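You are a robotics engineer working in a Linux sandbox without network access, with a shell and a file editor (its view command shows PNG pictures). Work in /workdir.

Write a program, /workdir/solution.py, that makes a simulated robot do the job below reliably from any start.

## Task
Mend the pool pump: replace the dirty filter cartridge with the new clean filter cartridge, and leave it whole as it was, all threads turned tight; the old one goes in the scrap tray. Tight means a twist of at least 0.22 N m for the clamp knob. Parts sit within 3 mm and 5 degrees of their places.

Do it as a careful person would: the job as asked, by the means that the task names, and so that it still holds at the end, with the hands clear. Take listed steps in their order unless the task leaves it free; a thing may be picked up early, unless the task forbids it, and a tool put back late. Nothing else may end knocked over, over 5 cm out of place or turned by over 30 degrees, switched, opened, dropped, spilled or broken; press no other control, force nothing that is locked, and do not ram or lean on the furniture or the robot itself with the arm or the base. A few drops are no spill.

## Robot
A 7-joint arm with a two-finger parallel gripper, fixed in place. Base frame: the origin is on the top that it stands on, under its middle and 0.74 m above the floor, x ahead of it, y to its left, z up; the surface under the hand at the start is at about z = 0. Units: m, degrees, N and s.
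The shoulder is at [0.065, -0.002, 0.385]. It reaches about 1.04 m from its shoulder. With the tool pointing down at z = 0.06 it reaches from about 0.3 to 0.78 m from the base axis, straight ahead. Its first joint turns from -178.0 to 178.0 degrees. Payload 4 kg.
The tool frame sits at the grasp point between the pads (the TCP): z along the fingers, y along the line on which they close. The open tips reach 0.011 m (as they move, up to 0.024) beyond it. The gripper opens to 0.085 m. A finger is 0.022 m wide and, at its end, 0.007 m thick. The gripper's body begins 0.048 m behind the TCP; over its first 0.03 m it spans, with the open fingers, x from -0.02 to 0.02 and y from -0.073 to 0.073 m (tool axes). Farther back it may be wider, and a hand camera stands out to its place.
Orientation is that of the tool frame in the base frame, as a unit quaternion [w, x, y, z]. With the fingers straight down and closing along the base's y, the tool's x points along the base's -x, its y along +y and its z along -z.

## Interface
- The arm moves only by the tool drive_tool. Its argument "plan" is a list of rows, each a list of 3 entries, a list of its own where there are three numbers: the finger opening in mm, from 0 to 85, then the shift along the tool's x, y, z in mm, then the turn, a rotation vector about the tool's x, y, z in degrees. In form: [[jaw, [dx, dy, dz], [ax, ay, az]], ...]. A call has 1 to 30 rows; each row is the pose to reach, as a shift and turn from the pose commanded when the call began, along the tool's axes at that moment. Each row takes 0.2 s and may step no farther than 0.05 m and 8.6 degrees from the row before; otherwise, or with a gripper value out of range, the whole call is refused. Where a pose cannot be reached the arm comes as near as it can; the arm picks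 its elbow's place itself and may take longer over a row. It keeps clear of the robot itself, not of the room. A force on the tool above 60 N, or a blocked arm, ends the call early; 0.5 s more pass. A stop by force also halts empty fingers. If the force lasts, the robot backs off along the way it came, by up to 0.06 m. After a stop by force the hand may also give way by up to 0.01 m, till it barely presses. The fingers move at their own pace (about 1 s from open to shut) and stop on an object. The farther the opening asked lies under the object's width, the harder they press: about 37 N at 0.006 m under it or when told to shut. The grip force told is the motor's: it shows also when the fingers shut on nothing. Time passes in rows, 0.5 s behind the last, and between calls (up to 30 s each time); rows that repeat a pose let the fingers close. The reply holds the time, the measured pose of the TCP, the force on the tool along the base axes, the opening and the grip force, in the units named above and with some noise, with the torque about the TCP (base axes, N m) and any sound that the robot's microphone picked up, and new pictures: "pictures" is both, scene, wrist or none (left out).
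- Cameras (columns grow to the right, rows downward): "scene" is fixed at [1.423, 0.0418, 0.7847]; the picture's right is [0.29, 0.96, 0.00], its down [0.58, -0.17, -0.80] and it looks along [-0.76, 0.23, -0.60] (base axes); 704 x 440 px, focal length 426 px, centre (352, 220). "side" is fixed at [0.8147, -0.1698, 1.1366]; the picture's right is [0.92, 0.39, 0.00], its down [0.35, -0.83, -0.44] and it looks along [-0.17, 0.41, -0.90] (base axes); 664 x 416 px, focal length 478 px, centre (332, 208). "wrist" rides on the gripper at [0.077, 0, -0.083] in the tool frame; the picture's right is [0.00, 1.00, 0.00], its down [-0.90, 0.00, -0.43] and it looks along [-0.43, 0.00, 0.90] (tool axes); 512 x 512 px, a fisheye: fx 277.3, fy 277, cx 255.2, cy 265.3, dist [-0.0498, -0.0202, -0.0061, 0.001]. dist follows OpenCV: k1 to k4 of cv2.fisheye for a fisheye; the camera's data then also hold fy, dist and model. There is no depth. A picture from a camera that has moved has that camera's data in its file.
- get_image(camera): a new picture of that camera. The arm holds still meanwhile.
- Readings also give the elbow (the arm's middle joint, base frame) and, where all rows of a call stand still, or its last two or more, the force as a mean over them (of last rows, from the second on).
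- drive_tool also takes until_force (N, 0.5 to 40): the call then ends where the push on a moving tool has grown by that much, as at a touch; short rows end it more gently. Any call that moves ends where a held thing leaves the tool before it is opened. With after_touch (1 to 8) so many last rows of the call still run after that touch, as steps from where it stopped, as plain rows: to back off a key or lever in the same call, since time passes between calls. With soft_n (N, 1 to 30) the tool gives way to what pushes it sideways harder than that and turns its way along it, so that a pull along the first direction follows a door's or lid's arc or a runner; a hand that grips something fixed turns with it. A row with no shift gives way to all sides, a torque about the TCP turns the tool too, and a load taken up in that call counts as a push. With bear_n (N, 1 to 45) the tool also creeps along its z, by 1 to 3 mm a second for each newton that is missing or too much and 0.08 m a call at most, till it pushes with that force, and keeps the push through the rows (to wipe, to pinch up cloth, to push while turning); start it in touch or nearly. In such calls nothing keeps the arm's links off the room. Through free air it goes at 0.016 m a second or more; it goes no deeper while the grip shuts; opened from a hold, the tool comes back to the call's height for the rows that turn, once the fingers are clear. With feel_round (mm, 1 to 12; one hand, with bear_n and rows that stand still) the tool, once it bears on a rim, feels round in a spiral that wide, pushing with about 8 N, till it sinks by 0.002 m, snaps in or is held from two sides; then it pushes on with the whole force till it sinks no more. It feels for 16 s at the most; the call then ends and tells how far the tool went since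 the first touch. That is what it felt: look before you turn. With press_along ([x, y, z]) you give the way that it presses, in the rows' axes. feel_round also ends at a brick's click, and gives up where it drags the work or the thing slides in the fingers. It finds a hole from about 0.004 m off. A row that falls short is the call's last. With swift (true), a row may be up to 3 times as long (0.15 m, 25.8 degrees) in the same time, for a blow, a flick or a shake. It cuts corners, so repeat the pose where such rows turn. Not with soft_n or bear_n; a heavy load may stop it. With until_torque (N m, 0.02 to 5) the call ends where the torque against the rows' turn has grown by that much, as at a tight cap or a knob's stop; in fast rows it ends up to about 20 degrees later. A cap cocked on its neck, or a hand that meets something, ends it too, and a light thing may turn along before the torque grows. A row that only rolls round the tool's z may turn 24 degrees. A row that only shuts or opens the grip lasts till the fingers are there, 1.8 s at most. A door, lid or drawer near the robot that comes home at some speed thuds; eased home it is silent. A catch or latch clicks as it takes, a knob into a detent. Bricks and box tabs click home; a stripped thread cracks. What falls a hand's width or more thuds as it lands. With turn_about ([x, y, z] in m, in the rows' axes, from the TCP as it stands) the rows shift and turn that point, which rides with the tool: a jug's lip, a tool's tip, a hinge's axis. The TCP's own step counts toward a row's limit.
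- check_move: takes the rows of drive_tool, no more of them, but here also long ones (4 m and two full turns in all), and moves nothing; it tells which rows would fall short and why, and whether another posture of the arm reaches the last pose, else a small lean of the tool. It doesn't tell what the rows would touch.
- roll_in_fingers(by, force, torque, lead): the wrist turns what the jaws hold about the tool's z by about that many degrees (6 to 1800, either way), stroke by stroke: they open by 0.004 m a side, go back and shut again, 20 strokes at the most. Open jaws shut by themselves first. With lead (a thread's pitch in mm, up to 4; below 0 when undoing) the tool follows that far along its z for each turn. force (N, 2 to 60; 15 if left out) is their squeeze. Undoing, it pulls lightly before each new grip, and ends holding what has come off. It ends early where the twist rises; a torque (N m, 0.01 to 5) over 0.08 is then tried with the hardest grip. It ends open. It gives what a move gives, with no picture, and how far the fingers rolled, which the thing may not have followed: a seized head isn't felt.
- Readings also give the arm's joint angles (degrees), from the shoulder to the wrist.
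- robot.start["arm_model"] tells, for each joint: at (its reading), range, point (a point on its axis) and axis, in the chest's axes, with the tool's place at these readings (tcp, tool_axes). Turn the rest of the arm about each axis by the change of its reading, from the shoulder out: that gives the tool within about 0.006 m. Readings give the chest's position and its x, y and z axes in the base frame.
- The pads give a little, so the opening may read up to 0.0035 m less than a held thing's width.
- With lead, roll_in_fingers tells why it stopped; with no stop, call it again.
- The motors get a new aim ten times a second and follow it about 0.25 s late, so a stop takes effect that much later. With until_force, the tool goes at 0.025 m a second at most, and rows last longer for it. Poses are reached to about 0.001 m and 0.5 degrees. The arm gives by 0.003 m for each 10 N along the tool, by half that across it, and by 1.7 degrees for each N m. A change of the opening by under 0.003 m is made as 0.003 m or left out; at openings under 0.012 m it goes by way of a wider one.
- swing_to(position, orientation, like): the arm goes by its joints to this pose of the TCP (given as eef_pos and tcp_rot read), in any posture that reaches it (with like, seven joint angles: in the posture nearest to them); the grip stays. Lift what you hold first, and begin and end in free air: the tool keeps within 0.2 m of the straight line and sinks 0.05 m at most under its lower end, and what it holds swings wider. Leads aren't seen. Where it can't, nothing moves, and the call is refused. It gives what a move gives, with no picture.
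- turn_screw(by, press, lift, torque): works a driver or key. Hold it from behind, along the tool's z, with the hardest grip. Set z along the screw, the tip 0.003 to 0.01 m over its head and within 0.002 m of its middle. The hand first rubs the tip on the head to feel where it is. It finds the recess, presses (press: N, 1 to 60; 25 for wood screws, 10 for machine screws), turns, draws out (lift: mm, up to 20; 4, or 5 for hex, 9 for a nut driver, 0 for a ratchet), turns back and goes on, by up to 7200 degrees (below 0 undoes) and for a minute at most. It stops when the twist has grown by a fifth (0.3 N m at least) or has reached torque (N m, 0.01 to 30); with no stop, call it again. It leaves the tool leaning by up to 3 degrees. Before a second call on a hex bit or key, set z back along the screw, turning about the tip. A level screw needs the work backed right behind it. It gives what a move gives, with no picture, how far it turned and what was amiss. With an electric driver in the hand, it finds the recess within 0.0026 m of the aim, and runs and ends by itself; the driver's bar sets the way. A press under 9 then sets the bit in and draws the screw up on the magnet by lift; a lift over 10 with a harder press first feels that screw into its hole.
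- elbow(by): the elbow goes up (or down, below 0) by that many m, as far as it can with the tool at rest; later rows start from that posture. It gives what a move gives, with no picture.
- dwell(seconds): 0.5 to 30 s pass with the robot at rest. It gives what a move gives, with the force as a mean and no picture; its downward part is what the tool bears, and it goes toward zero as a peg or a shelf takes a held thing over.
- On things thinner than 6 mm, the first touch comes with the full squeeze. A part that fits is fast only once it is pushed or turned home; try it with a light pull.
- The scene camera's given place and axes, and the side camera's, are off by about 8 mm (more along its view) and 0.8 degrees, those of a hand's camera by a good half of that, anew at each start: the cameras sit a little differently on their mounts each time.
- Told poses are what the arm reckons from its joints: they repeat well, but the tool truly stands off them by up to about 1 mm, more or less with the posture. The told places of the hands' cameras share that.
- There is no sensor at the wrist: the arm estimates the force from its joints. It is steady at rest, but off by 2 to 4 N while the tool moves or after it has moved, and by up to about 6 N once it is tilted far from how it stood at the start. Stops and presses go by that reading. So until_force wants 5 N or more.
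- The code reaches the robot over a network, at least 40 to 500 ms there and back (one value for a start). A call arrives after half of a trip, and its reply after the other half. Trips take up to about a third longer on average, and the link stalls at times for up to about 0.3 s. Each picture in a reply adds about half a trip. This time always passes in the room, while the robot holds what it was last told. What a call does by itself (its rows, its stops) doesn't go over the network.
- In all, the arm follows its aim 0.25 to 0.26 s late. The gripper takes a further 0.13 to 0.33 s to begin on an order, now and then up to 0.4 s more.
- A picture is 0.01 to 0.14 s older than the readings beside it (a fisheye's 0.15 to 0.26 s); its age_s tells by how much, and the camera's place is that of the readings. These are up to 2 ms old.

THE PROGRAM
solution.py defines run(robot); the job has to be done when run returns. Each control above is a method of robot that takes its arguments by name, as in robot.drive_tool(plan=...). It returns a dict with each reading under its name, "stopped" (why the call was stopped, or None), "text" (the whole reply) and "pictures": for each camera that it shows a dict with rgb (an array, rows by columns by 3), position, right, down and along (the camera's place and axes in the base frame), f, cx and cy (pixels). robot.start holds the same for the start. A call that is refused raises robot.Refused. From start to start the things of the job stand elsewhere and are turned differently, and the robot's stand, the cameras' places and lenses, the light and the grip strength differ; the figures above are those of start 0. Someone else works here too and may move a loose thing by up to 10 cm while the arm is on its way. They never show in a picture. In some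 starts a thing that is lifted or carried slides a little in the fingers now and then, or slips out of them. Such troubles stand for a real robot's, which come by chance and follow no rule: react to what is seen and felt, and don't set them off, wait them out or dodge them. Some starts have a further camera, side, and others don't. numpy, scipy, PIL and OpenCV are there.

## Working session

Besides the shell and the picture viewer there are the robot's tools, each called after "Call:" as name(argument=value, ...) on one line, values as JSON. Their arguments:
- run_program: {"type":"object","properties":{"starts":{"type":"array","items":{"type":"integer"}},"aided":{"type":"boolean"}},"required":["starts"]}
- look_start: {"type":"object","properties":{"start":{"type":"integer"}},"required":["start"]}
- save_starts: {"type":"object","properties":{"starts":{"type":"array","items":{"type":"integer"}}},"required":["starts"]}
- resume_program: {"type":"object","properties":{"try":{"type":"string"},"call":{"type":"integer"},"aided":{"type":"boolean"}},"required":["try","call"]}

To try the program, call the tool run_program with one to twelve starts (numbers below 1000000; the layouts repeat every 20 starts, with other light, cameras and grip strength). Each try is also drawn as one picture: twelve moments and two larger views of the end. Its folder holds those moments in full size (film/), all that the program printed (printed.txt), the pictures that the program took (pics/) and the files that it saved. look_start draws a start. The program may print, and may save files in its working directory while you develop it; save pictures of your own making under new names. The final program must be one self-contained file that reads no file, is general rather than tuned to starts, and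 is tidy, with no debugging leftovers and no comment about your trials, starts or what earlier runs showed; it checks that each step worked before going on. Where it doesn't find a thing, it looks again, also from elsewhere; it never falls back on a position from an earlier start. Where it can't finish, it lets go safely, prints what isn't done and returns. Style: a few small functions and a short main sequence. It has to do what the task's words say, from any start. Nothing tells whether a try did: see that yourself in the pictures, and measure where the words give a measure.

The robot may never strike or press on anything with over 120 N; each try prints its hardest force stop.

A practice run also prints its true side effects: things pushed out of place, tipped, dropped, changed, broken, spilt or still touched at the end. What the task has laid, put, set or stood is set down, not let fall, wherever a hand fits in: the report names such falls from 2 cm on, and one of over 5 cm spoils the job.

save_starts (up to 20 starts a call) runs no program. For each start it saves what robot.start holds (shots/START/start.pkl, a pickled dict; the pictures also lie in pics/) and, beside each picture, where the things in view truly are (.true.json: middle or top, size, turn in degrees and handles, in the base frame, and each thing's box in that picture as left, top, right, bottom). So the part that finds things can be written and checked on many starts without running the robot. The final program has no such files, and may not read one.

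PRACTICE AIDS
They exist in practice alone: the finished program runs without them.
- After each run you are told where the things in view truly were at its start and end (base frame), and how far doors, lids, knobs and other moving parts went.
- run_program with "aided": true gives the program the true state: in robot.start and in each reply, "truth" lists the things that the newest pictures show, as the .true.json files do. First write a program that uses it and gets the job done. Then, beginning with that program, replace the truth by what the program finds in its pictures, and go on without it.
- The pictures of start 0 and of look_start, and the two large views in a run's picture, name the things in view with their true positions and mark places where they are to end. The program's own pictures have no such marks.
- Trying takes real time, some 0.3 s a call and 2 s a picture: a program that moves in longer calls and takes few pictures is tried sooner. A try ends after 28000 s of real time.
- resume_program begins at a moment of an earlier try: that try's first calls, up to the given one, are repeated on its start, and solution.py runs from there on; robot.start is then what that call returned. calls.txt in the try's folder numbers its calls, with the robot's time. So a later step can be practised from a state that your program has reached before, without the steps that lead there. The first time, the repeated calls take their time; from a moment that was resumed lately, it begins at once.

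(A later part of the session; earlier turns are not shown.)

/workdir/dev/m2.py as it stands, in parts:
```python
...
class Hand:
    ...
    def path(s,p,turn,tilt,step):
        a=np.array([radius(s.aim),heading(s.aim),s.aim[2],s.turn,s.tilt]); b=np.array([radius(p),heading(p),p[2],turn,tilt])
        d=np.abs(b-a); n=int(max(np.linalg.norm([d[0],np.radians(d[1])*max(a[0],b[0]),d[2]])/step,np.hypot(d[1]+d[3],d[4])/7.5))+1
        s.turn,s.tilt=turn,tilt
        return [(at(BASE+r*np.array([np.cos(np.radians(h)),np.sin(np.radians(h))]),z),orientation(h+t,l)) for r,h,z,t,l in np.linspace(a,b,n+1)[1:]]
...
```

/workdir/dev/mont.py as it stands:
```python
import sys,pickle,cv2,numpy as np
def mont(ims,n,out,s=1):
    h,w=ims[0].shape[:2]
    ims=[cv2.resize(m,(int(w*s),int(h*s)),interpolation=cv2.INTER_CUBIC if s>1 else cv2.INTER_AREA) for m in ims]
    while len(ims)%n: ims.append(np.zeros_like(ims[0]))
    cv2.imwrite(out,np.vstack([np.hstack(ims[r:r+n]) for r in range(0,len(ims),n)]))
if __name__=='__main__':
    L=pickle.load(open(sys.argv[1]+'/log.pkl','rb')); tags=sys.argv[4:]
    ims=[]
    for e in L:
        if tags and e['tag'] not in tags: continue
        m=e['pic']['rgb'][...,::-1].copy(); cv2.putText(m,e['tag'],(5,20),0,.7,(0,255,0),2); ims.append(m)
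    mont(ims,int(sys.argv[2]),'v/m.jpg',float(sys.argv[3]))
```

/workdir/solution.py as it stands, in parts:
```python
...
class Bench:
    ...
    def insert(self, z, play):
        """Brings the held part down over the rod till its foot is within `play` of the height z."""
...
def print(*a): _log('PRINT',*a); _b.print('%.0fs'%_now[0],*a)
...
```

Call:
resume_program(try="029_start17", call=317, aided=true)

```text
start 17: the program ran to its end; ended at 843 s after 228 calls; force stops 0; side effects: none; picture: runs/050_start17/film.png
truly, at the start (base frame, m): clean filter cartridge middle [0.775, 0.236, 0.048], turned 70.0 degrees; filter dome middle [0.4, 0.275, 0.103], turned 0.0 degrees; clamp knob middle [0.4, 0.275, 0.172], turned 0.0 degrees; dirty filter cartridge middle [0.4, 0.275, 0.078], turned 0.0 degrees; scrap dish top [0.14, 0.275, 0.004], turned 0.0 degrees; pool pump middle [0.454, 0.275, 0.086], turned 0.0 degrees
truly, at the end (base frame, m): clean filter cartridge middle [0.4, 0.275, 0.078], turned 90.0 degrees; filter dome middle [0.321, 0.676, 0.054], turned 21.0 degrees; clamp knob middle [0.4, 0.1, 0.012], turned -79.0 degrees; dirty filter cartridge middle [0.126, 0.267, 0.052], turned 37.0 degrees; scrap dish top [0.128, 0.274, 0.004], turned 3.0 degrees; pool pump middle [0.454, 0.275, 0.086], turned 0.0 degrees
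486s {'centre': [0.332, 0.672, 0.054], 'yaw': 22.0, 'tilt': 134}
590s the filter dome was not upright
602s {'centre': [0.333, 0.674, 0.055], 'yaw': 21.0, 'tilt': 136}
711s the filter dome was not upright
723s {'centre': [0.385, 0.675, 0.055], 'yaw': 5.0, 'tilt': 136}
834s the filter dome was not upright
843s {'centre': [0.321, 0.676, 0.054], 'yaw': 21.0, 'tilt': 136}
end 843s feels 0
```

```bash
cd /workdir && cp dev/s3.py solution.py; grep "  go\|STOP\|PRINT\|tip_dome\|find_lying" runs/050_start17/trace.txt | cut -c1-200
```

```text
 486.1 PRINT {'centre': [0.332, 0.672, 0.054], 'yaw': 22.0, 'tilt': 134}
 535.7 find_lying  filter dome 0.4  -> None 
 553.6 find_lying  filter dome 0.45  -> ([327.4 671.9  45. ],68) 
 563.0   go [263.2 511.1 312. ] turn 170 tilt 0 cant 0 err [-0.5 -0.2 -0.1] {'centre': [0.332, 0.672, 0.054], 'yaw': 22.0, 'tilt': 134}
 569.3   go [311.7 633.  312. ] turn 170 tilt 0 cant 0 err [-0.8 -0.2 -0.2] {'centre': [0.332, 0.672, 0.054], 'yaw': 22.0, 'tilt': 134}
 577.9   go [311.7 633.  132. ] turn 170 tilt 0 cant 0 err [-0.1  0.4 -0.9] {'centre': [0.332, 0.672, 0.054], 'yaw': 22.0, 'tilt': 134}
 580.7 STOP stopped in row 10: the force on the tool changed by as much as was ask [0.3114, 0.6339, 0.0915] [-0.1, 0.6, 3.3]
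 580.7   go [311.7 633.   72. ] turn 170 tilt 0 cant 0 err [-0.3  0.9 19.5] {'centre': [0.332, 0.672, 0.054], 'yaw': 21.0, 'tilt': 134}
 582.0   go [311.4 633.9  96.5] turn 170 tilt 0 cant 0 err [ 0.9 -1.2 -0.1] {'centre': [0.332, 0.672, 0.054], 'yaw': 20.0, 'tilt': 134}
 590.1   go [263.  512.4  72. ] turn 170 tilt 0 cant 0 err [ 0.3 -0.5  0.8] {'centre': [0.333, 0.674, 0.055], 'yaw': 21.0, 'tilt': 136}
 590.1 tip_dome  [327.4 671.9  45. ] 68  -> None 
 590.1 PRINT the filter dome was not upright
 601.6 PRINT {'centre': [0.333, 0.674, 0.055], 'yaw': 21.0, 'tilt': 136}
 655.6 find_lying  filter dome 0.4  -> None 
 673.7 find_lying  filter dome 0.45  -> ([328.4 674.9  45. ],66) 
 683.3   go [261.9 511.6 312. ] turn 170 tilt -3 cant 0 err [-0.1 -0.1  0.9] {'centre': [0.333, 0.674, 0.055], 'yaw': 21.0, 'tilt': 136}
 689.4   go [310.  633.7 312. ] turn 170 tilt -3 cant 0 err [-1.4 -0.1 -0.9] {'centre': [0.333, 0.674, 0.055], 'yaw': 21.0, 'tilt': 136}
 698.3   go [310.  633.7 131.9] turn 170 tilt -3 cant 0 err [-1.5  0.  -1.1] {'centre': [0.333, 0.674, 0.055], 'yaw': 21.0, 'tilt': 136}
 702.0 STOP stopped in row 13: the force on the tool changed by as much as was ask [0.3094, 0.6368, 0.0744] [1.3, 2.2, 2.3]
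 702.0   go [311.3 636.5  72. ] turn 170 tilt -3 cant 0 err [-1.9  0.3  2.4] {'centre': [0.333, 0.673, 0.054], 'yaw': 6.0, 'tilt': 134}
 702.9   go [309.4 636.8  79.4] turn 170 tilt -3 cant 0 err [-0.3 -0.3  0.1] {'centre': [0.333, 0.673, 0.054], 'yaw': 6.0, 'tilt': 134}
 710.9   go [258.4 517.8  72. ] turn 170 tilt -3 cant 0 err [ 0.4  0.  -0.2] {'centre': [0.385, 0.675, 0.055], 'yaw': 5.0, 'tilt': 136}
 710.9 tip_dome  [328.4 674.9  45. ] 66  -> None 
 710.9 PRINT the filter dome was not upright
 722.6 PRINT {'centre': [0.385, 0.675, 0.055], 'yaw': 5.0, 'tilt': 136}
 779.3 find_lying  filter dome 0.4  -> None 
 796.4 find_lying  filter dome 0.45  -> ([386.4 678.9  45. ],132) 
 803.9   go [321.3 484.  312. ] turn -109 tilt 0 cant 12 err [0.2 0.2 0. ] {'centre': [0.385, 0.675, 0.055], 'yaw': 5.0, 'tilt': 136}
 812.4   go [405.2 639.3 312. ] turn -109 tilt 0 cant 12 err [-0.5  0.4 -1.1] {'centre': [0.385, 0.675, 0.055], 'yaw': 5.0, 'tilt': 136}
 821.1   go [405.2 639.3 130.7] turn -109 tilt 0 cant 12 err [ 0.2 -0.1 -1.1] {'centre': [0.385, 0.675, 0.055], 'yaw': 5.0, 'tilt': 136}
 824.7 STOP stopped in row 13: the force on the tool changed by as much as was ask [0.4147, 0.6469, 0.0746] [-1.4, 1.9, 3.4]
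 824.7   go [414.5 647.7  72. ] turn -109 tilt 0 cant 12 err [ 0.2 -0.8  2.6] {'centre': [0.386, 0.675, 0.054], 'yaw': 6.0, 'tilt': 136}
 825.6   go [414.7 646.9  79.6] turn -109 tilt 0 cant 12 err [-1.   0.2 -0.2] {'centre': [0.386, 0.675, 0.054], 'yaw': 6.0, 'tilt': 136}
 833.7   go [501.5 551.1  72. ] turn -109 tilt 0 cant 12 err [-0.4  0.4 -0.3] {'centre': [0.321, 0.676, 0.054], 'yaw': 21.0, 'tilt': 136}
 833.7 tip_dome  [386.4 678.9  45. ] 132  -> None 
 833.7 PRINT the filter dome was not upright
 843.1 PRINT {'centre': [0.321, 0.676, 0.054], 'yaw': 21.0, 'tilt': 136}
```

```bash
cd /workdir && cp dev/s3.py solution.py && cp dev/s3.py dev/s3_backup5.py && awk 'length>120' solution.py; diff dev/s3_backup3.py solution.py; python -m pyflakes solution.py 2>/dev/null; grep -n "open(\|import " solution.py | grep -v "hand.open\|self.open\|def open"; wc -l solution.py
```

```text
27c27
< TRIES = 8
---
> TRIES = 12
353c353
<     poses = [fit(view, KNOB, [near, *candidates(view, PUMP, near, .03)], (0, 1, 2))[0] for view in views]
---
>     poses = [fit(view, KNOB, grid(near, .013, .006).reshape(-1, 3), (0, 1, 2))[0] for view in views]
525a526
>         self.missed = SHOULDER      # where a close look last failed to show a part
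580c581
<         elif part in (DOME, CLEAN) and (lay := self.find_lying(part, .35)):
---
>         elif part in (DOME, CLEAN) and (lay := self.find_lying(part, .4)):
642c643,644
<         hand, grasp = self.hand, place + part.grip * UP
---
>         """Lifts a part. A close look can miss it against a dark ground: then it must be found there once more."""
>         hand, grasp, found_again = self.hand, place + part.grip * UP, apart(place, self.missed) < .004
647,649c649,654
<             place = measure(hand.look(), part, place, enough=.5)
<             if place is None or apart(place, hand.place) > .012:
<                 raise Setback(f"the {part.name} has moved")
---
>             seen = measure(hand.look(), part, place, enough=.5)
>             if seen is not None and apart(seen, hand.place) < .012:
>                 place = seen
>             elif not found_again:
>                 self.missed = place
>                 raise Setback(f"the {part.name} is not seen where it was")
735,739c740,751
<         """Strokes over a dome that rests mouth up, from its neck on, so that it comes to lie on its side."""
<         hand, start = self.hand, at(middle, .13) + .045 * towards(way)
<         hand.open(.04)
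<         hand.reach_leaning(start, DOME, self.turn_along(start, way))
<         hand.go(start - .075 * towards(way), step=.004, until_force=6)
---
>         """Reaches into a dome that rests mouth up and draws it towards bare table, where it tips onto its side."""
>         hand, mouth = self.hand, at(middle, .072) - .042 * towards(way)
> 
>         def merit(swing):
>             ahead = at(mouth, 0) - .1 * towards(way + swing)
>             bare = self.view.sample("wood", grid(ahead, .055, .005)).mean()
>             return bare + ramp(apart(ahead, self.pump), 0, .15) - abs(swing) / 1000
> 
>         swing = max(range(-105, 106, 15), key=merit)
>         hand.open(0.)
>         hand.reach_leaning(mouth, DOME, self.turn_along(mouth, way))
>         hand.go(mouth - .13 * towards(way + swing), step=.004, until_force=6)
792c804
<     hand.mount, knob = mount_error(views, at(knob, KNOB.seat))
---
>     hand.mount, knob = mount_error(views, knob)
6:from contextlib import suppress
7:from copy import copy
8:from dataclasses import dataclass, replace
9:from itertools import product
11:import cv2
12:import numpy as np
13:from scipy.optimize import least_squares
14:from scipy.spatial.transform import Rotation
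940 solution.py
```

Call:
run_program(starts=[86,87,88,89,90,91,92,93,94,95,96,97], aided=false)

```text
start 86: the program ran to its end; ended at 542 s after 298 calls; force stops 0; side effects: none; picture: runs/051_start86/film.png
truly, at the start (base frame, m): clean filter cartridge middle [0.309, 0.206, 0.048], turned -172.0 degrees; filter dome middle [0.275, 0.5, 0.103], turned -90.0 degrees; clamp knob middle [0.275, 0.5, 0.172], turned -90.0 degrees; dirty filter cartridge middle [0.275, 0.5, 0.078], turned -90.0 degrees; scrap dish top [0.275, 0.76, 0.004], turned -90.0 degrees; leaflet middle [0.522, 0.145, 0.133], turned -87.0 degrees; pool pump middle [0.275, 0.446, 0.086], turned -90.0 degrees
truly, at the end (base frame, m): clean filter cartridge middle [0.276, 0.5, 0.078], turned 169.0 degrees; filter dome middle [0.276, 0.501, 0.103], turned -91.0 degrees; clamp knob middle [0.277, 0.501, 0.172], turned 170.0 degrees; dirty filter cartridge middle [0.273, 0.754, 0.052], turned -83.0 degrees; scrap dish top [0.275, 0.76, 0.004], turned -90.0 degrees; pool pump middle [0.276, 0.447, 0.086], turned -91.0 degrees
The knob withstands 0.78 N m.
The clean cartridge is in, the knob is tight and the dirty cartridge is in the tray.

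start 87: the program ran to its end; ended at 573 s after 331 calls; force stops 0; side effects: none; picture: runs/051_start87/film.png
truly, at the start (base frame, m): clean filter cartridge middle [0.716, 0.155, 0.048], turned -104.0 degrees; filter dome middle [0.5, 0.275, 0.103], turned 0.0 degrees; clamp knob middle [0.5, 0.275, 0.172], turned 0.0 degrees; dirty filter cartridge middle [0.5, 0.275, 0.078], turned 0.0 degrees; scrap dish top [0.24, 0.275, 0.004], turned 0.0 degrees
truly, at the end (base frame, m): clean filter cartridge middle [0.5, 0.275, 0.078], turned 139.0 degrees; filter dome middle [0.5, 0.274, 0.103], turned 1.0 degrees; clamp knob middle [0.5, 0.275, 0.172], turned -102.0 degrees; dirty filter cartridge middle [0.243, 0.268, 0.052], turned 21.0 degrees; scrap dish top [0.24, 0.275, 0.004], turned 0.0 degrees; pool pump middle [0.554, 0.275, 0.086], turned 0.0 degrees; scrap tray middle [0.24, 0.275, 0.018], turned 0.0 degrees
Setback: the dirty cartridge slipped out of the fingers.
The knob withstands 0.59 N m.
The clean cartridge is in, the knob is tight and the dirty cartridge is in the tray.

start 88: the program ran to its end; ended at 606 s after 311 calls; force stops 0; side effects: none; picture: runs/051_start88/film.png
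truly, at the start (base frame, m): clean filter cartridge middle [0.791, 0.221, 0.048], turned 91.0 degrees; filter dome middle [0.5, 0.275, 0.103], turned 0.0 degrees; clamp knob middle [0.5, 0.275, 0.172], turned 0.0 degrees; dirty filter cartridge middle [0.5, 0.275, 0.078], turned 0.0 degrees; scrap dish top [0.24, 0.275, 0.004], turned 0.0 degrees; scrap tray middle [0.24, 0.275, 0.018], turned 0.0 degrees
truly, at the end (base frame, m): clean filter cartridge middle [0.501, 0.275, 0.078], turned 107.0 degrees; filter dome middle [0.499, 0.274, 0.103], turned 1.0 degrees; clamp knob middle [0.5, 0.275, 0.172], turned -87.0 degrees; dirty filter cartridge middle [0.248, 0.272, 0.052], turned 23.0 degrees; scrap dish top [0.24, 0.275, 0.004], turned 0.0 degrees; pool pump middle [0.554, 0.275, 0.086], turned 0.0 degrees; scrap tray middle [0.24, 0.275, 0.018], turned 0.0 degrees
The knob withstands 0.51 N m.
The clean cartridge is in, the knob is tight and the dirty cartridge is in the tray.

start 89: the program ran to its end; ended at 759 s after 476 calls; force stops 0; side effects: none; picture: runs/051_start89/film.png
truly, at the start (base frame, m): clean filter cartridge middle [0.293, 0.253, 0.048], turned 106.0 degrees; filter dome middle [0.275, 0.5, 0.103], turned -90.0 degrees; clamp knob middle [0.275, 0.5, 0.172], turned -90.0 degrees; dirty filter cartridge middle [0.275, 0.5, 0.078], turned -90.0 degrees; scrap dish top [0.275, 0.76, 0.004], turned -90.0 degrees
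truly, at the end (base frame, m): clean filter cartridge middle [0.274, 0.501, 0.078], turned 82.0 degrees; filter dome middle [0.275, 0.5, 0.103], turned 11.0 degrees; clamp knob middle [0.275, 0.5, 0.172], turned 178.0 degrees; dirty filter cartridge middle [0.268, 0.758, 0.052], turned -82.0 degrees; scrap dish top [0.275, 0.76, 0.004], turned -90.0 degrees; pool pump middle [0.275, 0.447, 0.086], turned -90.0 degrees
Setback: the filter dome slipped out of the fingers.
Setback: the filter dome is not seen where it was.
Setback: the filter dome slipped out of the fingers.
Setback: the filter dome was not upright.
The knob withstands 0.55 N m.
The clean cartridge is in, the knob is tight and the dirty cartridge is in the tray.

start 90: the program ran to its end; ended at 568 s after 295 calls; force stops 0; side effects: none; picture: runs/051_start90/film.png
truly, at the start (base frame, m): clean filter cartridge middle [0.49, 0.669, 0.048], turned -72.0 degrees; filter dome middle [0.23, 0.477, 0.103], turned 45.0 degrees; clamp knob middle [0.23, 0.477, 0.172], turned 45.0 degrees; dirty filter cartridge middle [0.23, 0.477, 0.078], turned 45.0 degrees; scrap dish top [0.046, 0.293, 0.004], turned 45.0 degrees; pool pump middle [0.268, 0.515, 0.086], turned 45.0 degrees
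truly, at the end (base frame, m): clean filter cartridge middle [0.228, 0.48, 0.078], turned -60.0 degrees; filter dome middle [0.229, 0.479, 0.103], turned 45.0 degrees; clamp knob middle [0.228, 0.479, 0.172], turned -55.0 degrees; dirty filter cartridge middle [0.052, 0.291, 0.052], turned 67.0 degrees; scrap dish top [0.046, 0.293, 0.004], turned 45.0 degrees; pool pump middle [0.267, 0.516, 0.086], turned 44.0 degrees; scrap tray middle [0.046, 0.293, 0.018], turned 45.0 degrees
The knob withstands 0.89 N m.
The clean cartridge is in, the knob is tight and the dirty cartridge is in the tray.

start 91: the program ran to its end; ended at 599 s after 297 calls; force stops 0; side effects: none; picture: runs/051_start91/film.png
truly, at the start (base frame, m): clean filter cartridge middle [0.613, -0.3, 0.048], turned -40.0 degrees; filter dome middle [0.477, -0.088, 0.103], turned -45.0 degrees; clamp knob middle [0.477, -0.088, 0.172], turned -45.0 degrees; dirty filter cartridge middle [0.477, -0.088, 0.078], turned -45.0 degrees; scrap dish top [0.293, 0.095, 0.004], turned -45.0 degrees; pool pump middle [0.515, -0.126, 0.086], turned -45.0 degrees; scrap tray middle [0.293, 0.095, 0.018], turned -45.0 degrees
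truly, at the end (base frame, m): clean filter cartridge middle [0.477, -0.088, 0.078], turned -157.0 degrees; filter dome middle [0.476, -0.089, 0.103], turned -134.0 degrees; clamp knob middle [0.477, -0.089, 0.172], turned -138.0 degrees; dirty filter cartridge middle [0.297, 0.088, 0.052], turned -13.0 degrees; scrap dish top [0.293, 0.095, 0.004], turned -45.0 degrees; pool pump middle [0.515, -0.126, 0.086], turned -45.0 degrees
The knob withstands 0.65 N m.
The clean cartridge is in, the knob is tight and the dirty cartridge is in the tray.

start 92: the program ran to its end; ended at 589 s after 297 calls; force stops 0; side effects: none; picture: runs/051_start92/film.png
truly, at the start (base frame, m): clean filter cartridge middle [0.709, -0.286, 0.048], turned -23.0 degrees; filter dome middle [0.513, -0.124, 0.103], turned -45.0 degrees; clamp knob middle [0.513, -0.124, 0.172], turned -45.0 degrees; dirty filter cartridge middle [0.513, -0.124, 0.078], turned -45.0 degrees; scrap dish top [0.329, 0.06, 0.004], turned -45.0 degrees
truly, at the end (base frame, m): clean filter cartridge middle [0.514, -0.124, 0.078], turned -14.0 degrees; filter dome middle [0.512, -0.124, 0.103], turned 101.0 degrees; clamp knob middle [0.513, -0.124, 0.172], turned -136.0 degrees; dirty filter cartridge middle [0.336, 0.056, 0.052], turned -18.0 degrees; scrap dish top [0.329, 0.06, 0.004], turned -45.0 degrees; pool pump middle [0.55, -0.162, 0.086], turned -45.0 degrees
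The knob withstands 0.62 N m.
The clean cartridge is in, the knob is tight and the dirty cartridge is in the tray.

start 93: the program ran to its end; ended at 552 s after 295 calls; force stops 0; side effects: none; picture: runs/051_start93/film.png
truly, at the start (base frame, m): clean filter cartridge middle [0.283, 0.154, 0.048], turned -146.0 degrees; filter dome middle [0.275, 0.5, 0.103], turned -90.0 degrees; clamp knob middle [0.275, 0.5, 0.172], turned -90.0 degrees; dirty filter cartridge middle [0.275, 0.5, 0.078], turned -90.0 degrees; scrap dish top [0.275, 0.76, 0.004], turned -90.0 degrees; pool pump middle [0.275, 0.446, 0.086], turned -90.0 degrees
truly, at the end (base frame, m): clean filter cartridge middle [0.275, 0.5, 0.078], turned -68.0 degrees; filter dome middle [0.275, 0.499, 0.103], turned -91.0 degrees; clamp knob middle [0.275, 0.5, 0.172], turned 179.0 degrees; dirty filter cartridge middle [0.268, 0.761, 0.052], turned -84.0 degrees; scrap dish top [0.275, 0.76, 0.004], turned -90.0 degrees; pool pump middle [0.275, 0.446, 0.086], turned -90.0 degrees
The knob withstands 0.60 N m.
The clean cartridge is in, the knob is tight and the dirty cartridge is in the tray.

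start 94: the program ran to its end; ended at 626 s after 294 calls; force stops 0; side effects: none; picture: runs/051_start94/film.png
truly, at the start (base frame, m): clean filter cartridge middle [0.749, -0.328, 0.048], turned 101.0 degrees; filter dome middle [0.513, -0.124, 0.103], turned -45.0 degrees; clamp knob middle [0.513, -0.124, 0.172], turned -45.0 degrees; dirty filter cartridge middle [0.513, -0.124, 0.078], turned -45.0 degrees; scrap dish top [0.329, 0.06, 0.004], turned -45.0 degrees; pool pump middle [0.551, -0.161, 0.086], turned -45.0 degrees
truly, at the end (base frame, m): clean filter cartridge middle [0.514, -0.123, 0.078], turned 111.0 degrees; filter dome middle [0.512, -0.124, 0.103], turned -44.0 degrees; clamp knob middle [0.513, -0.123, 0.172], turned -138.0 degrees; dirty filter cartridge middle [0.335, 0.058, 0.052], turned -18.0 degrees; scrap dish top [0.329, 0.06, 0.004], turned -45.0 degrees; pool pump middle [0.551, -0.161, 0.086], turned -45.0 degrees
The knob withstands 0.50 N m.
The clean cartridge is in, the knob is tight and the dirty cartridge is in the tray.

start 95: the program ran to its end; ended at 534 s after 298 calls; force stops 0; side effects: none; picture: runs/051_start95/film.png
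truly, at the start (base frame, m): clean filter cartridge middle [0.306, 0.262, 0.048], turned -174.0 degrees; filter dome middle [0.275, 0.5, 0.103], turned -90.0 degrees; clamp knob middle [0.275, 0.5, 0.172], turned -90.0 degrees; dirty filter cartridge middle [0.275, 0.5, 0.078], turned -90.0 degrees; scrap dish top [0.275, 0.76, 0.004], turned -90.0 degrees; leaflet middle [0.563, 0.27, 0.133], turned -82.0 degrees; pool pump middle [0.275, 0.446, 0.086], turned -90.0 degrees
truly, at the end (base frame, m): clean filter cartridge middle [0.273, 0.501, 0.078], turned 117.0 degrees; filter dome middle [0.274, 0.501, 0.103], turned -90.0 degrees; clamp knob middle [0.274, 0.5, 0.172], turned -179.0 degrees; dirty filter cartridge middle [0.271, 0.759, 0.052], turned -83.0 degrees; scrap dish top [0.275, 0.76, 0.004], turned -90.0 degrees; pool pump middle [0.275, 0.447, 0.086], turned -90.0 degrees
The knob withstands 0.61 N m.
The clean cartridge is in, the knob is tight and the dirty cartridge is in the tray.

start 96: the program ran to its end; ended at 602 s after 298 calls; force stops 0; side effects: none; picture: runs/051_start96/film.png
truly, at the start (base frame, m): clean filter cartridge middle [0.342, 0.247, 0.048], turned 103.0 degrees; filter dome middle [0.275, 0.5, 0.103], turned -90.0 degrees; clamp knob middle [0.275, 0.5, 0.172], turned -90.0 degrees; dirty filter cartridge middle [0.275, 0.5, 0.078], turned -90.0 degrees; scrap dish top [0.275, 0.76, 0.004], turned -90.0 degrees; leaflet middle [0.536, 0.21, 0.133], turned -79.0 degrees
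truly, at the end (base frame, m): clean filter cartridge middle [0.276, 0.5, 0.078], turned -8.0 degrees; filter dome middle [0.276, 0.5, 0.103], turned -91.0 degrees; clamp knob middle [0.276, 0.5, 0.172], turned 171.0 degrees; dirty filter cartridge middle [0.27, 0.761, 0.052], turned -83.0 degrees; scrap dish top [0.275, 0.76, 0.004], turned -90.0 degrees; pool pump middle [0.276, 0.447, 0.086], turned -91.0 degrees
The knob withstands 0.61 N m.
The clean cartridge is in, the knob is tight and the dirty cartridge is in the tray.

start 97: the program ran to its end; ended at 557 s after 296 calls; force stops 0; side effects: none; picture: runs/051_start97/film.png
truly, at the start (base frame, m): clean filter cartridge middle [0.775, 0.236, 0.048], turned 70.0 degrees; filter dome middle [0.4, 0.275, 0.103], turned 0.0 degrees; clamp knob middle [0.4, 0.275, 0.172], turned 0.0 degrees; dirty filter cartridge middle [0.4, 0.275, 0.078], turned 0.0 degrees; scrap dish top [0.14, 0.275, 0.004], turned 0.0 degrees
truly, at the end (base frame, m): clean filter cartridge middle [0.399, 0.276, 0.078], turned 91.0 degrees; filter dome middle [0.399, 0.275, 0.103], turned -90.0 degrees; clamp knob middle [0.4, 0.275, 0.172], turned -91.0 degrees; dirty filter cartridge middle [0.132, 0.277, 0.052], turned 36.0 degrees; scrap dish top [0.14, 0.275, 0.004], turned 0.0 degrees; pool pump middle [0.453, 0.275, 0.086], turned 0.0 degrees
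The knob withstands 0.55 N m.
The clean cartridge is in, the knob is tight and the dirty cartridge is in the tray.
```

```bash
cd /workdir && python - <<'E'
import sys,glob; sys.path.insert(0,'dev')
from mont import *
ims=[]
for s in range(86,98):
    m=cv2.imread(sorted(glob.glob(f'runs/051_start{s}/film/*'))[-1]); cv2.putText(m,str(s),(5,25),0,.9,(0,255,0),2); ims.append(m)
print(ims[0].shape); mont(ims,3,'v/m.jpg',600/ims[0].shape[1])
E
cmp solution.py runs/051_start97/solution.py && echo same
```

```text
(400, 640, 3)
same
```

View /workdir/v/m.jpg

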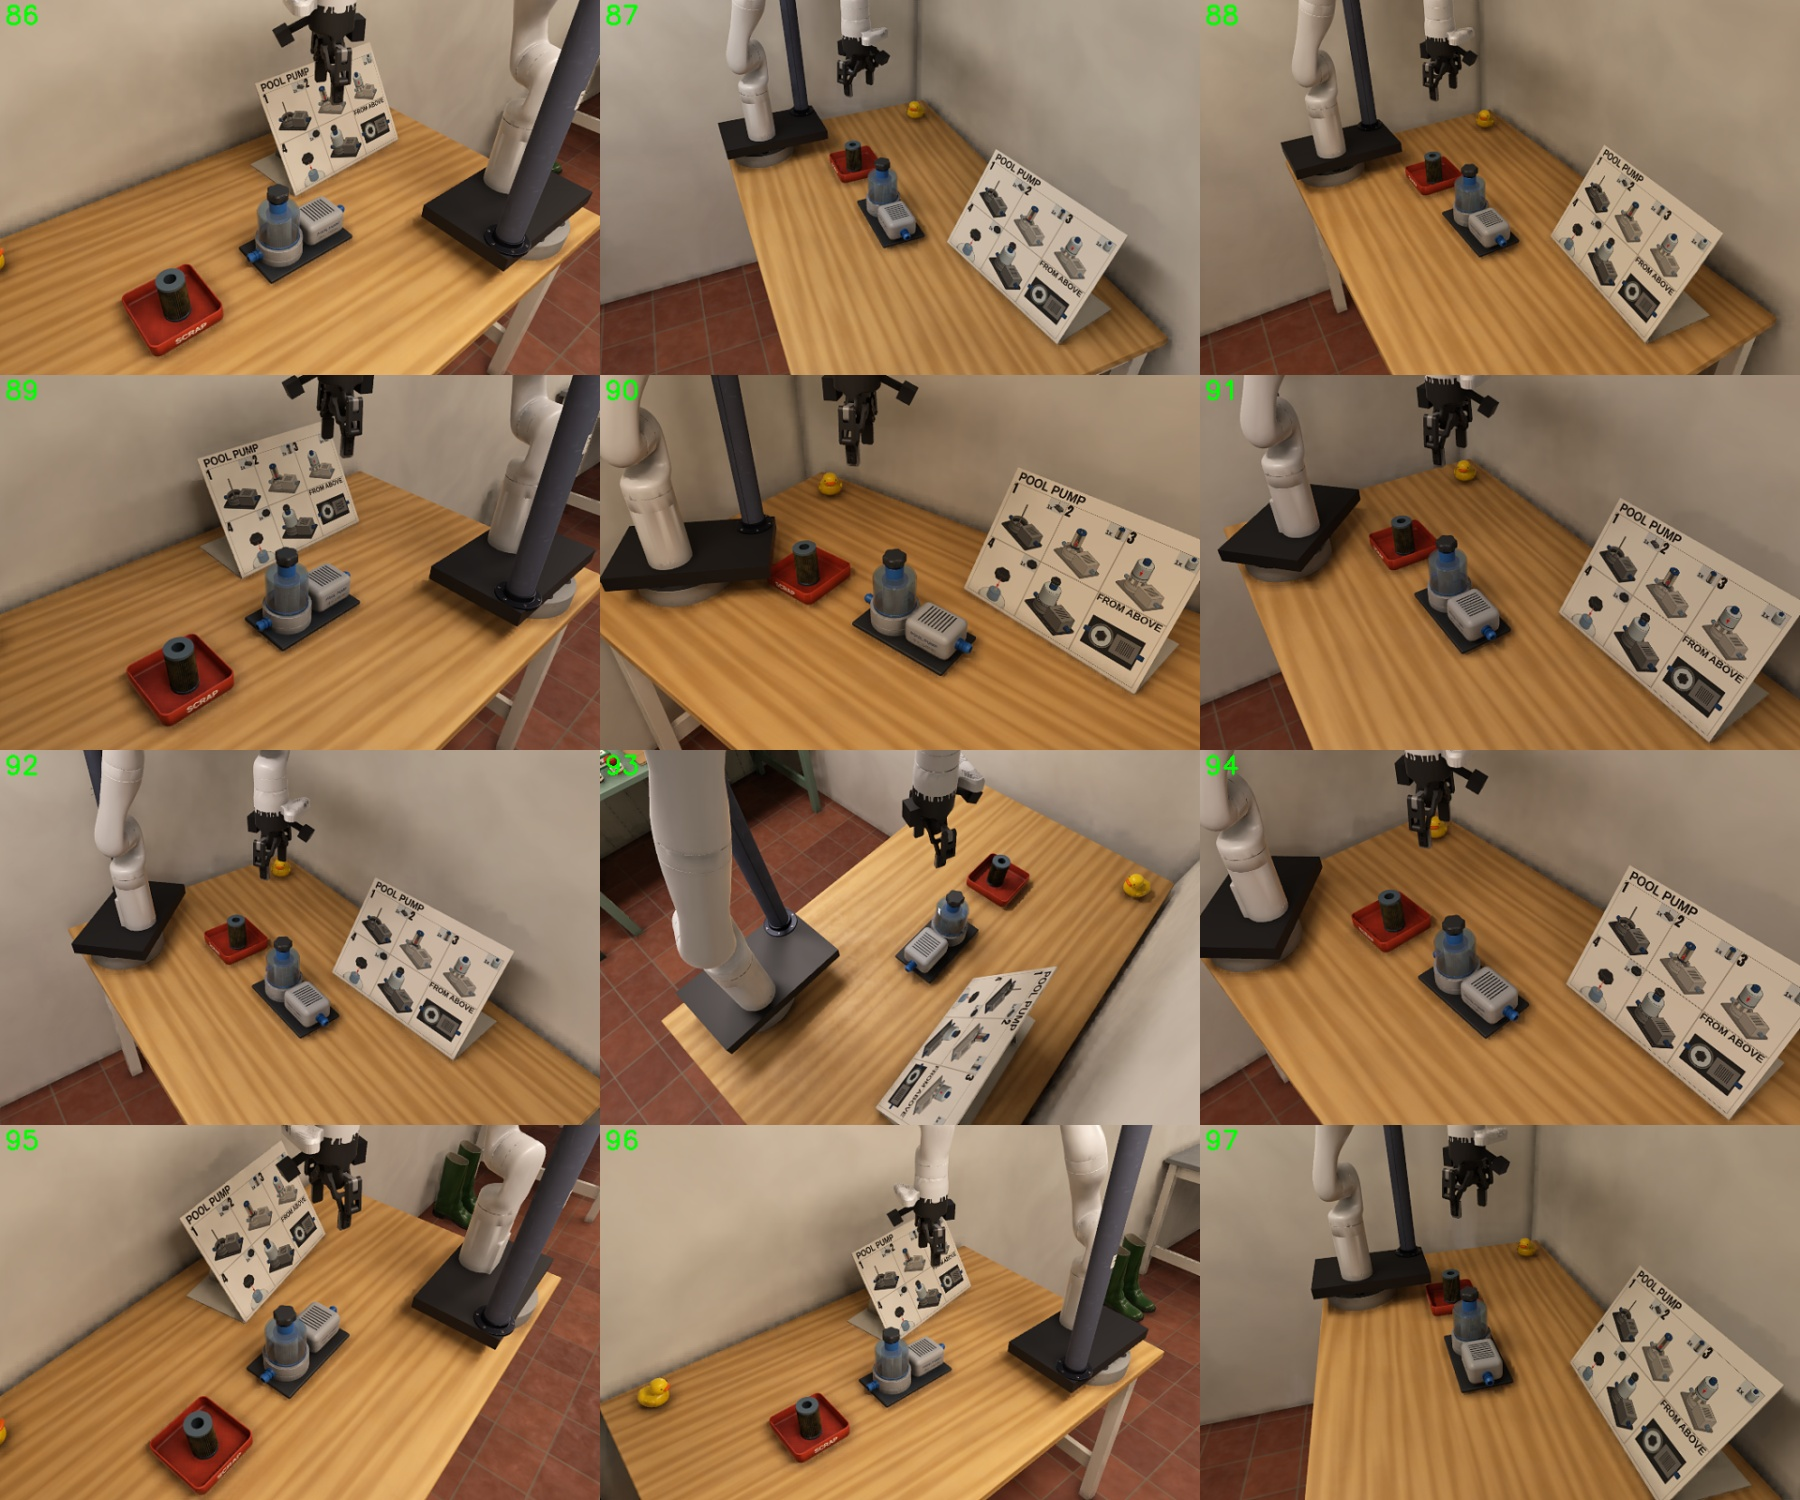

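View /workdir/runs/051_start89/film.png

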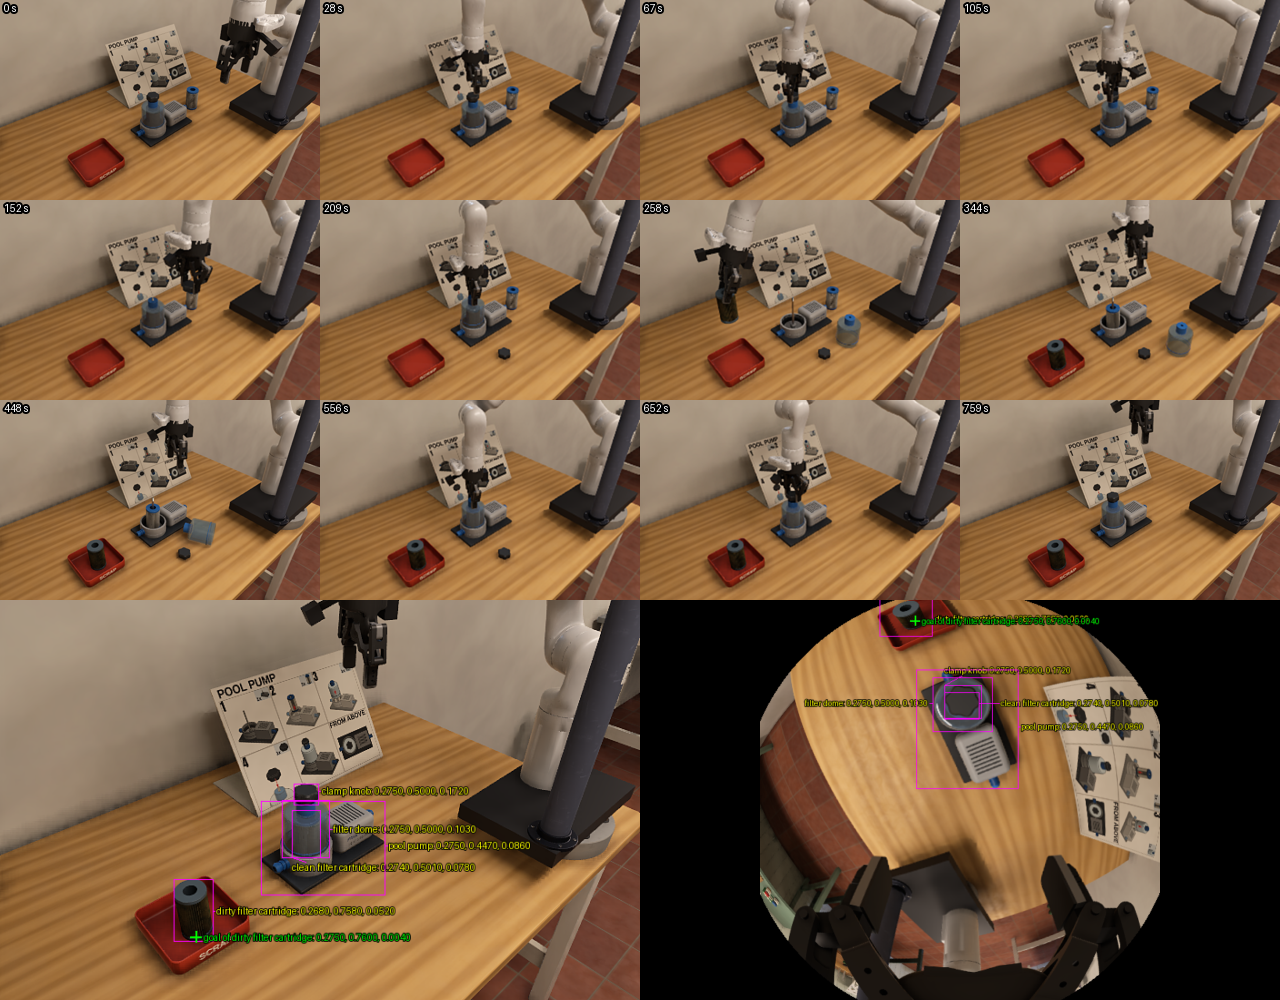

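View /workdir/runs/051_start87/film.png

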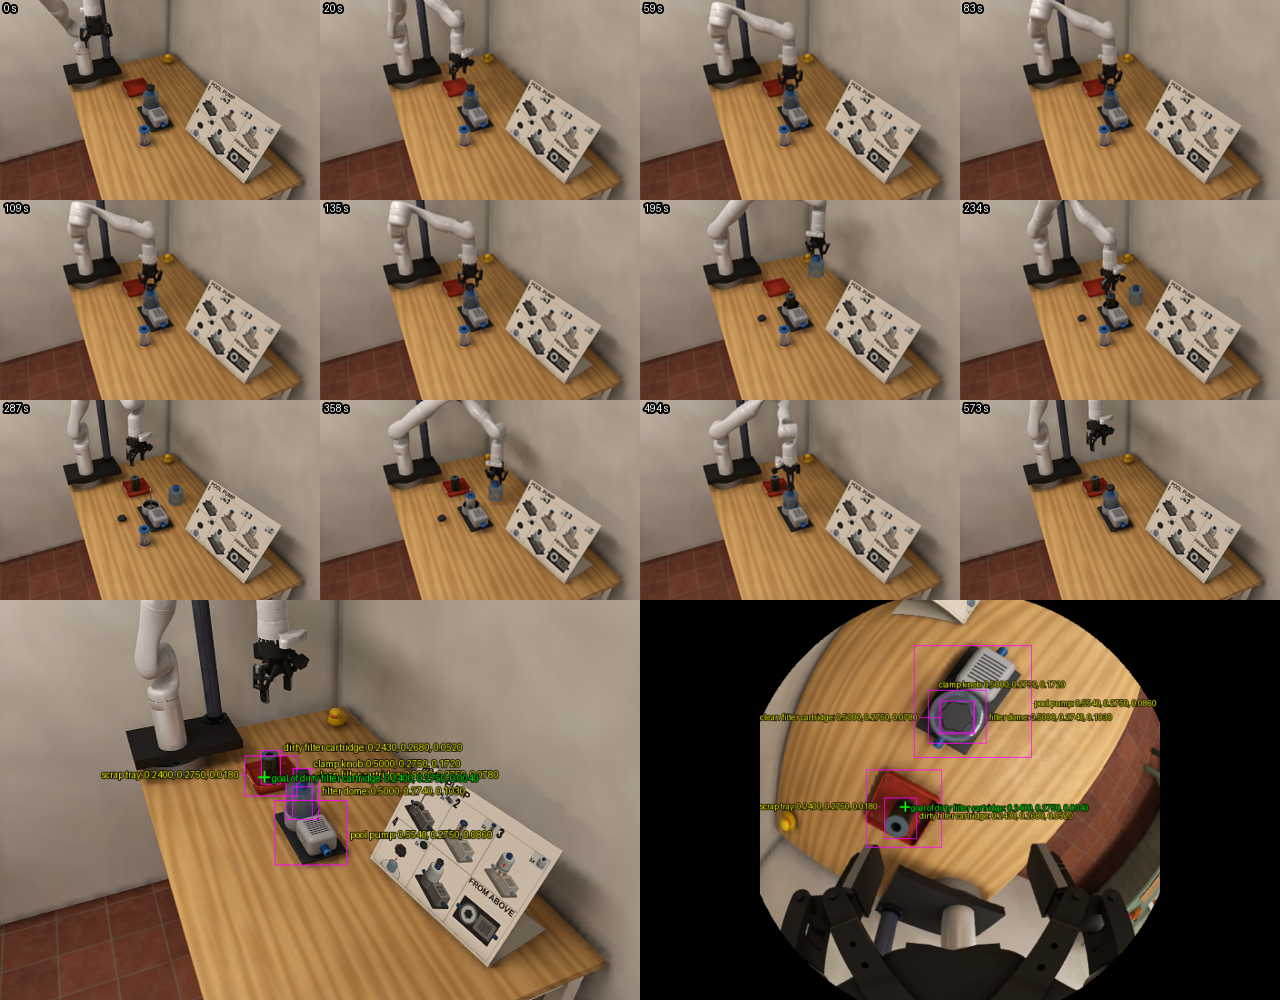

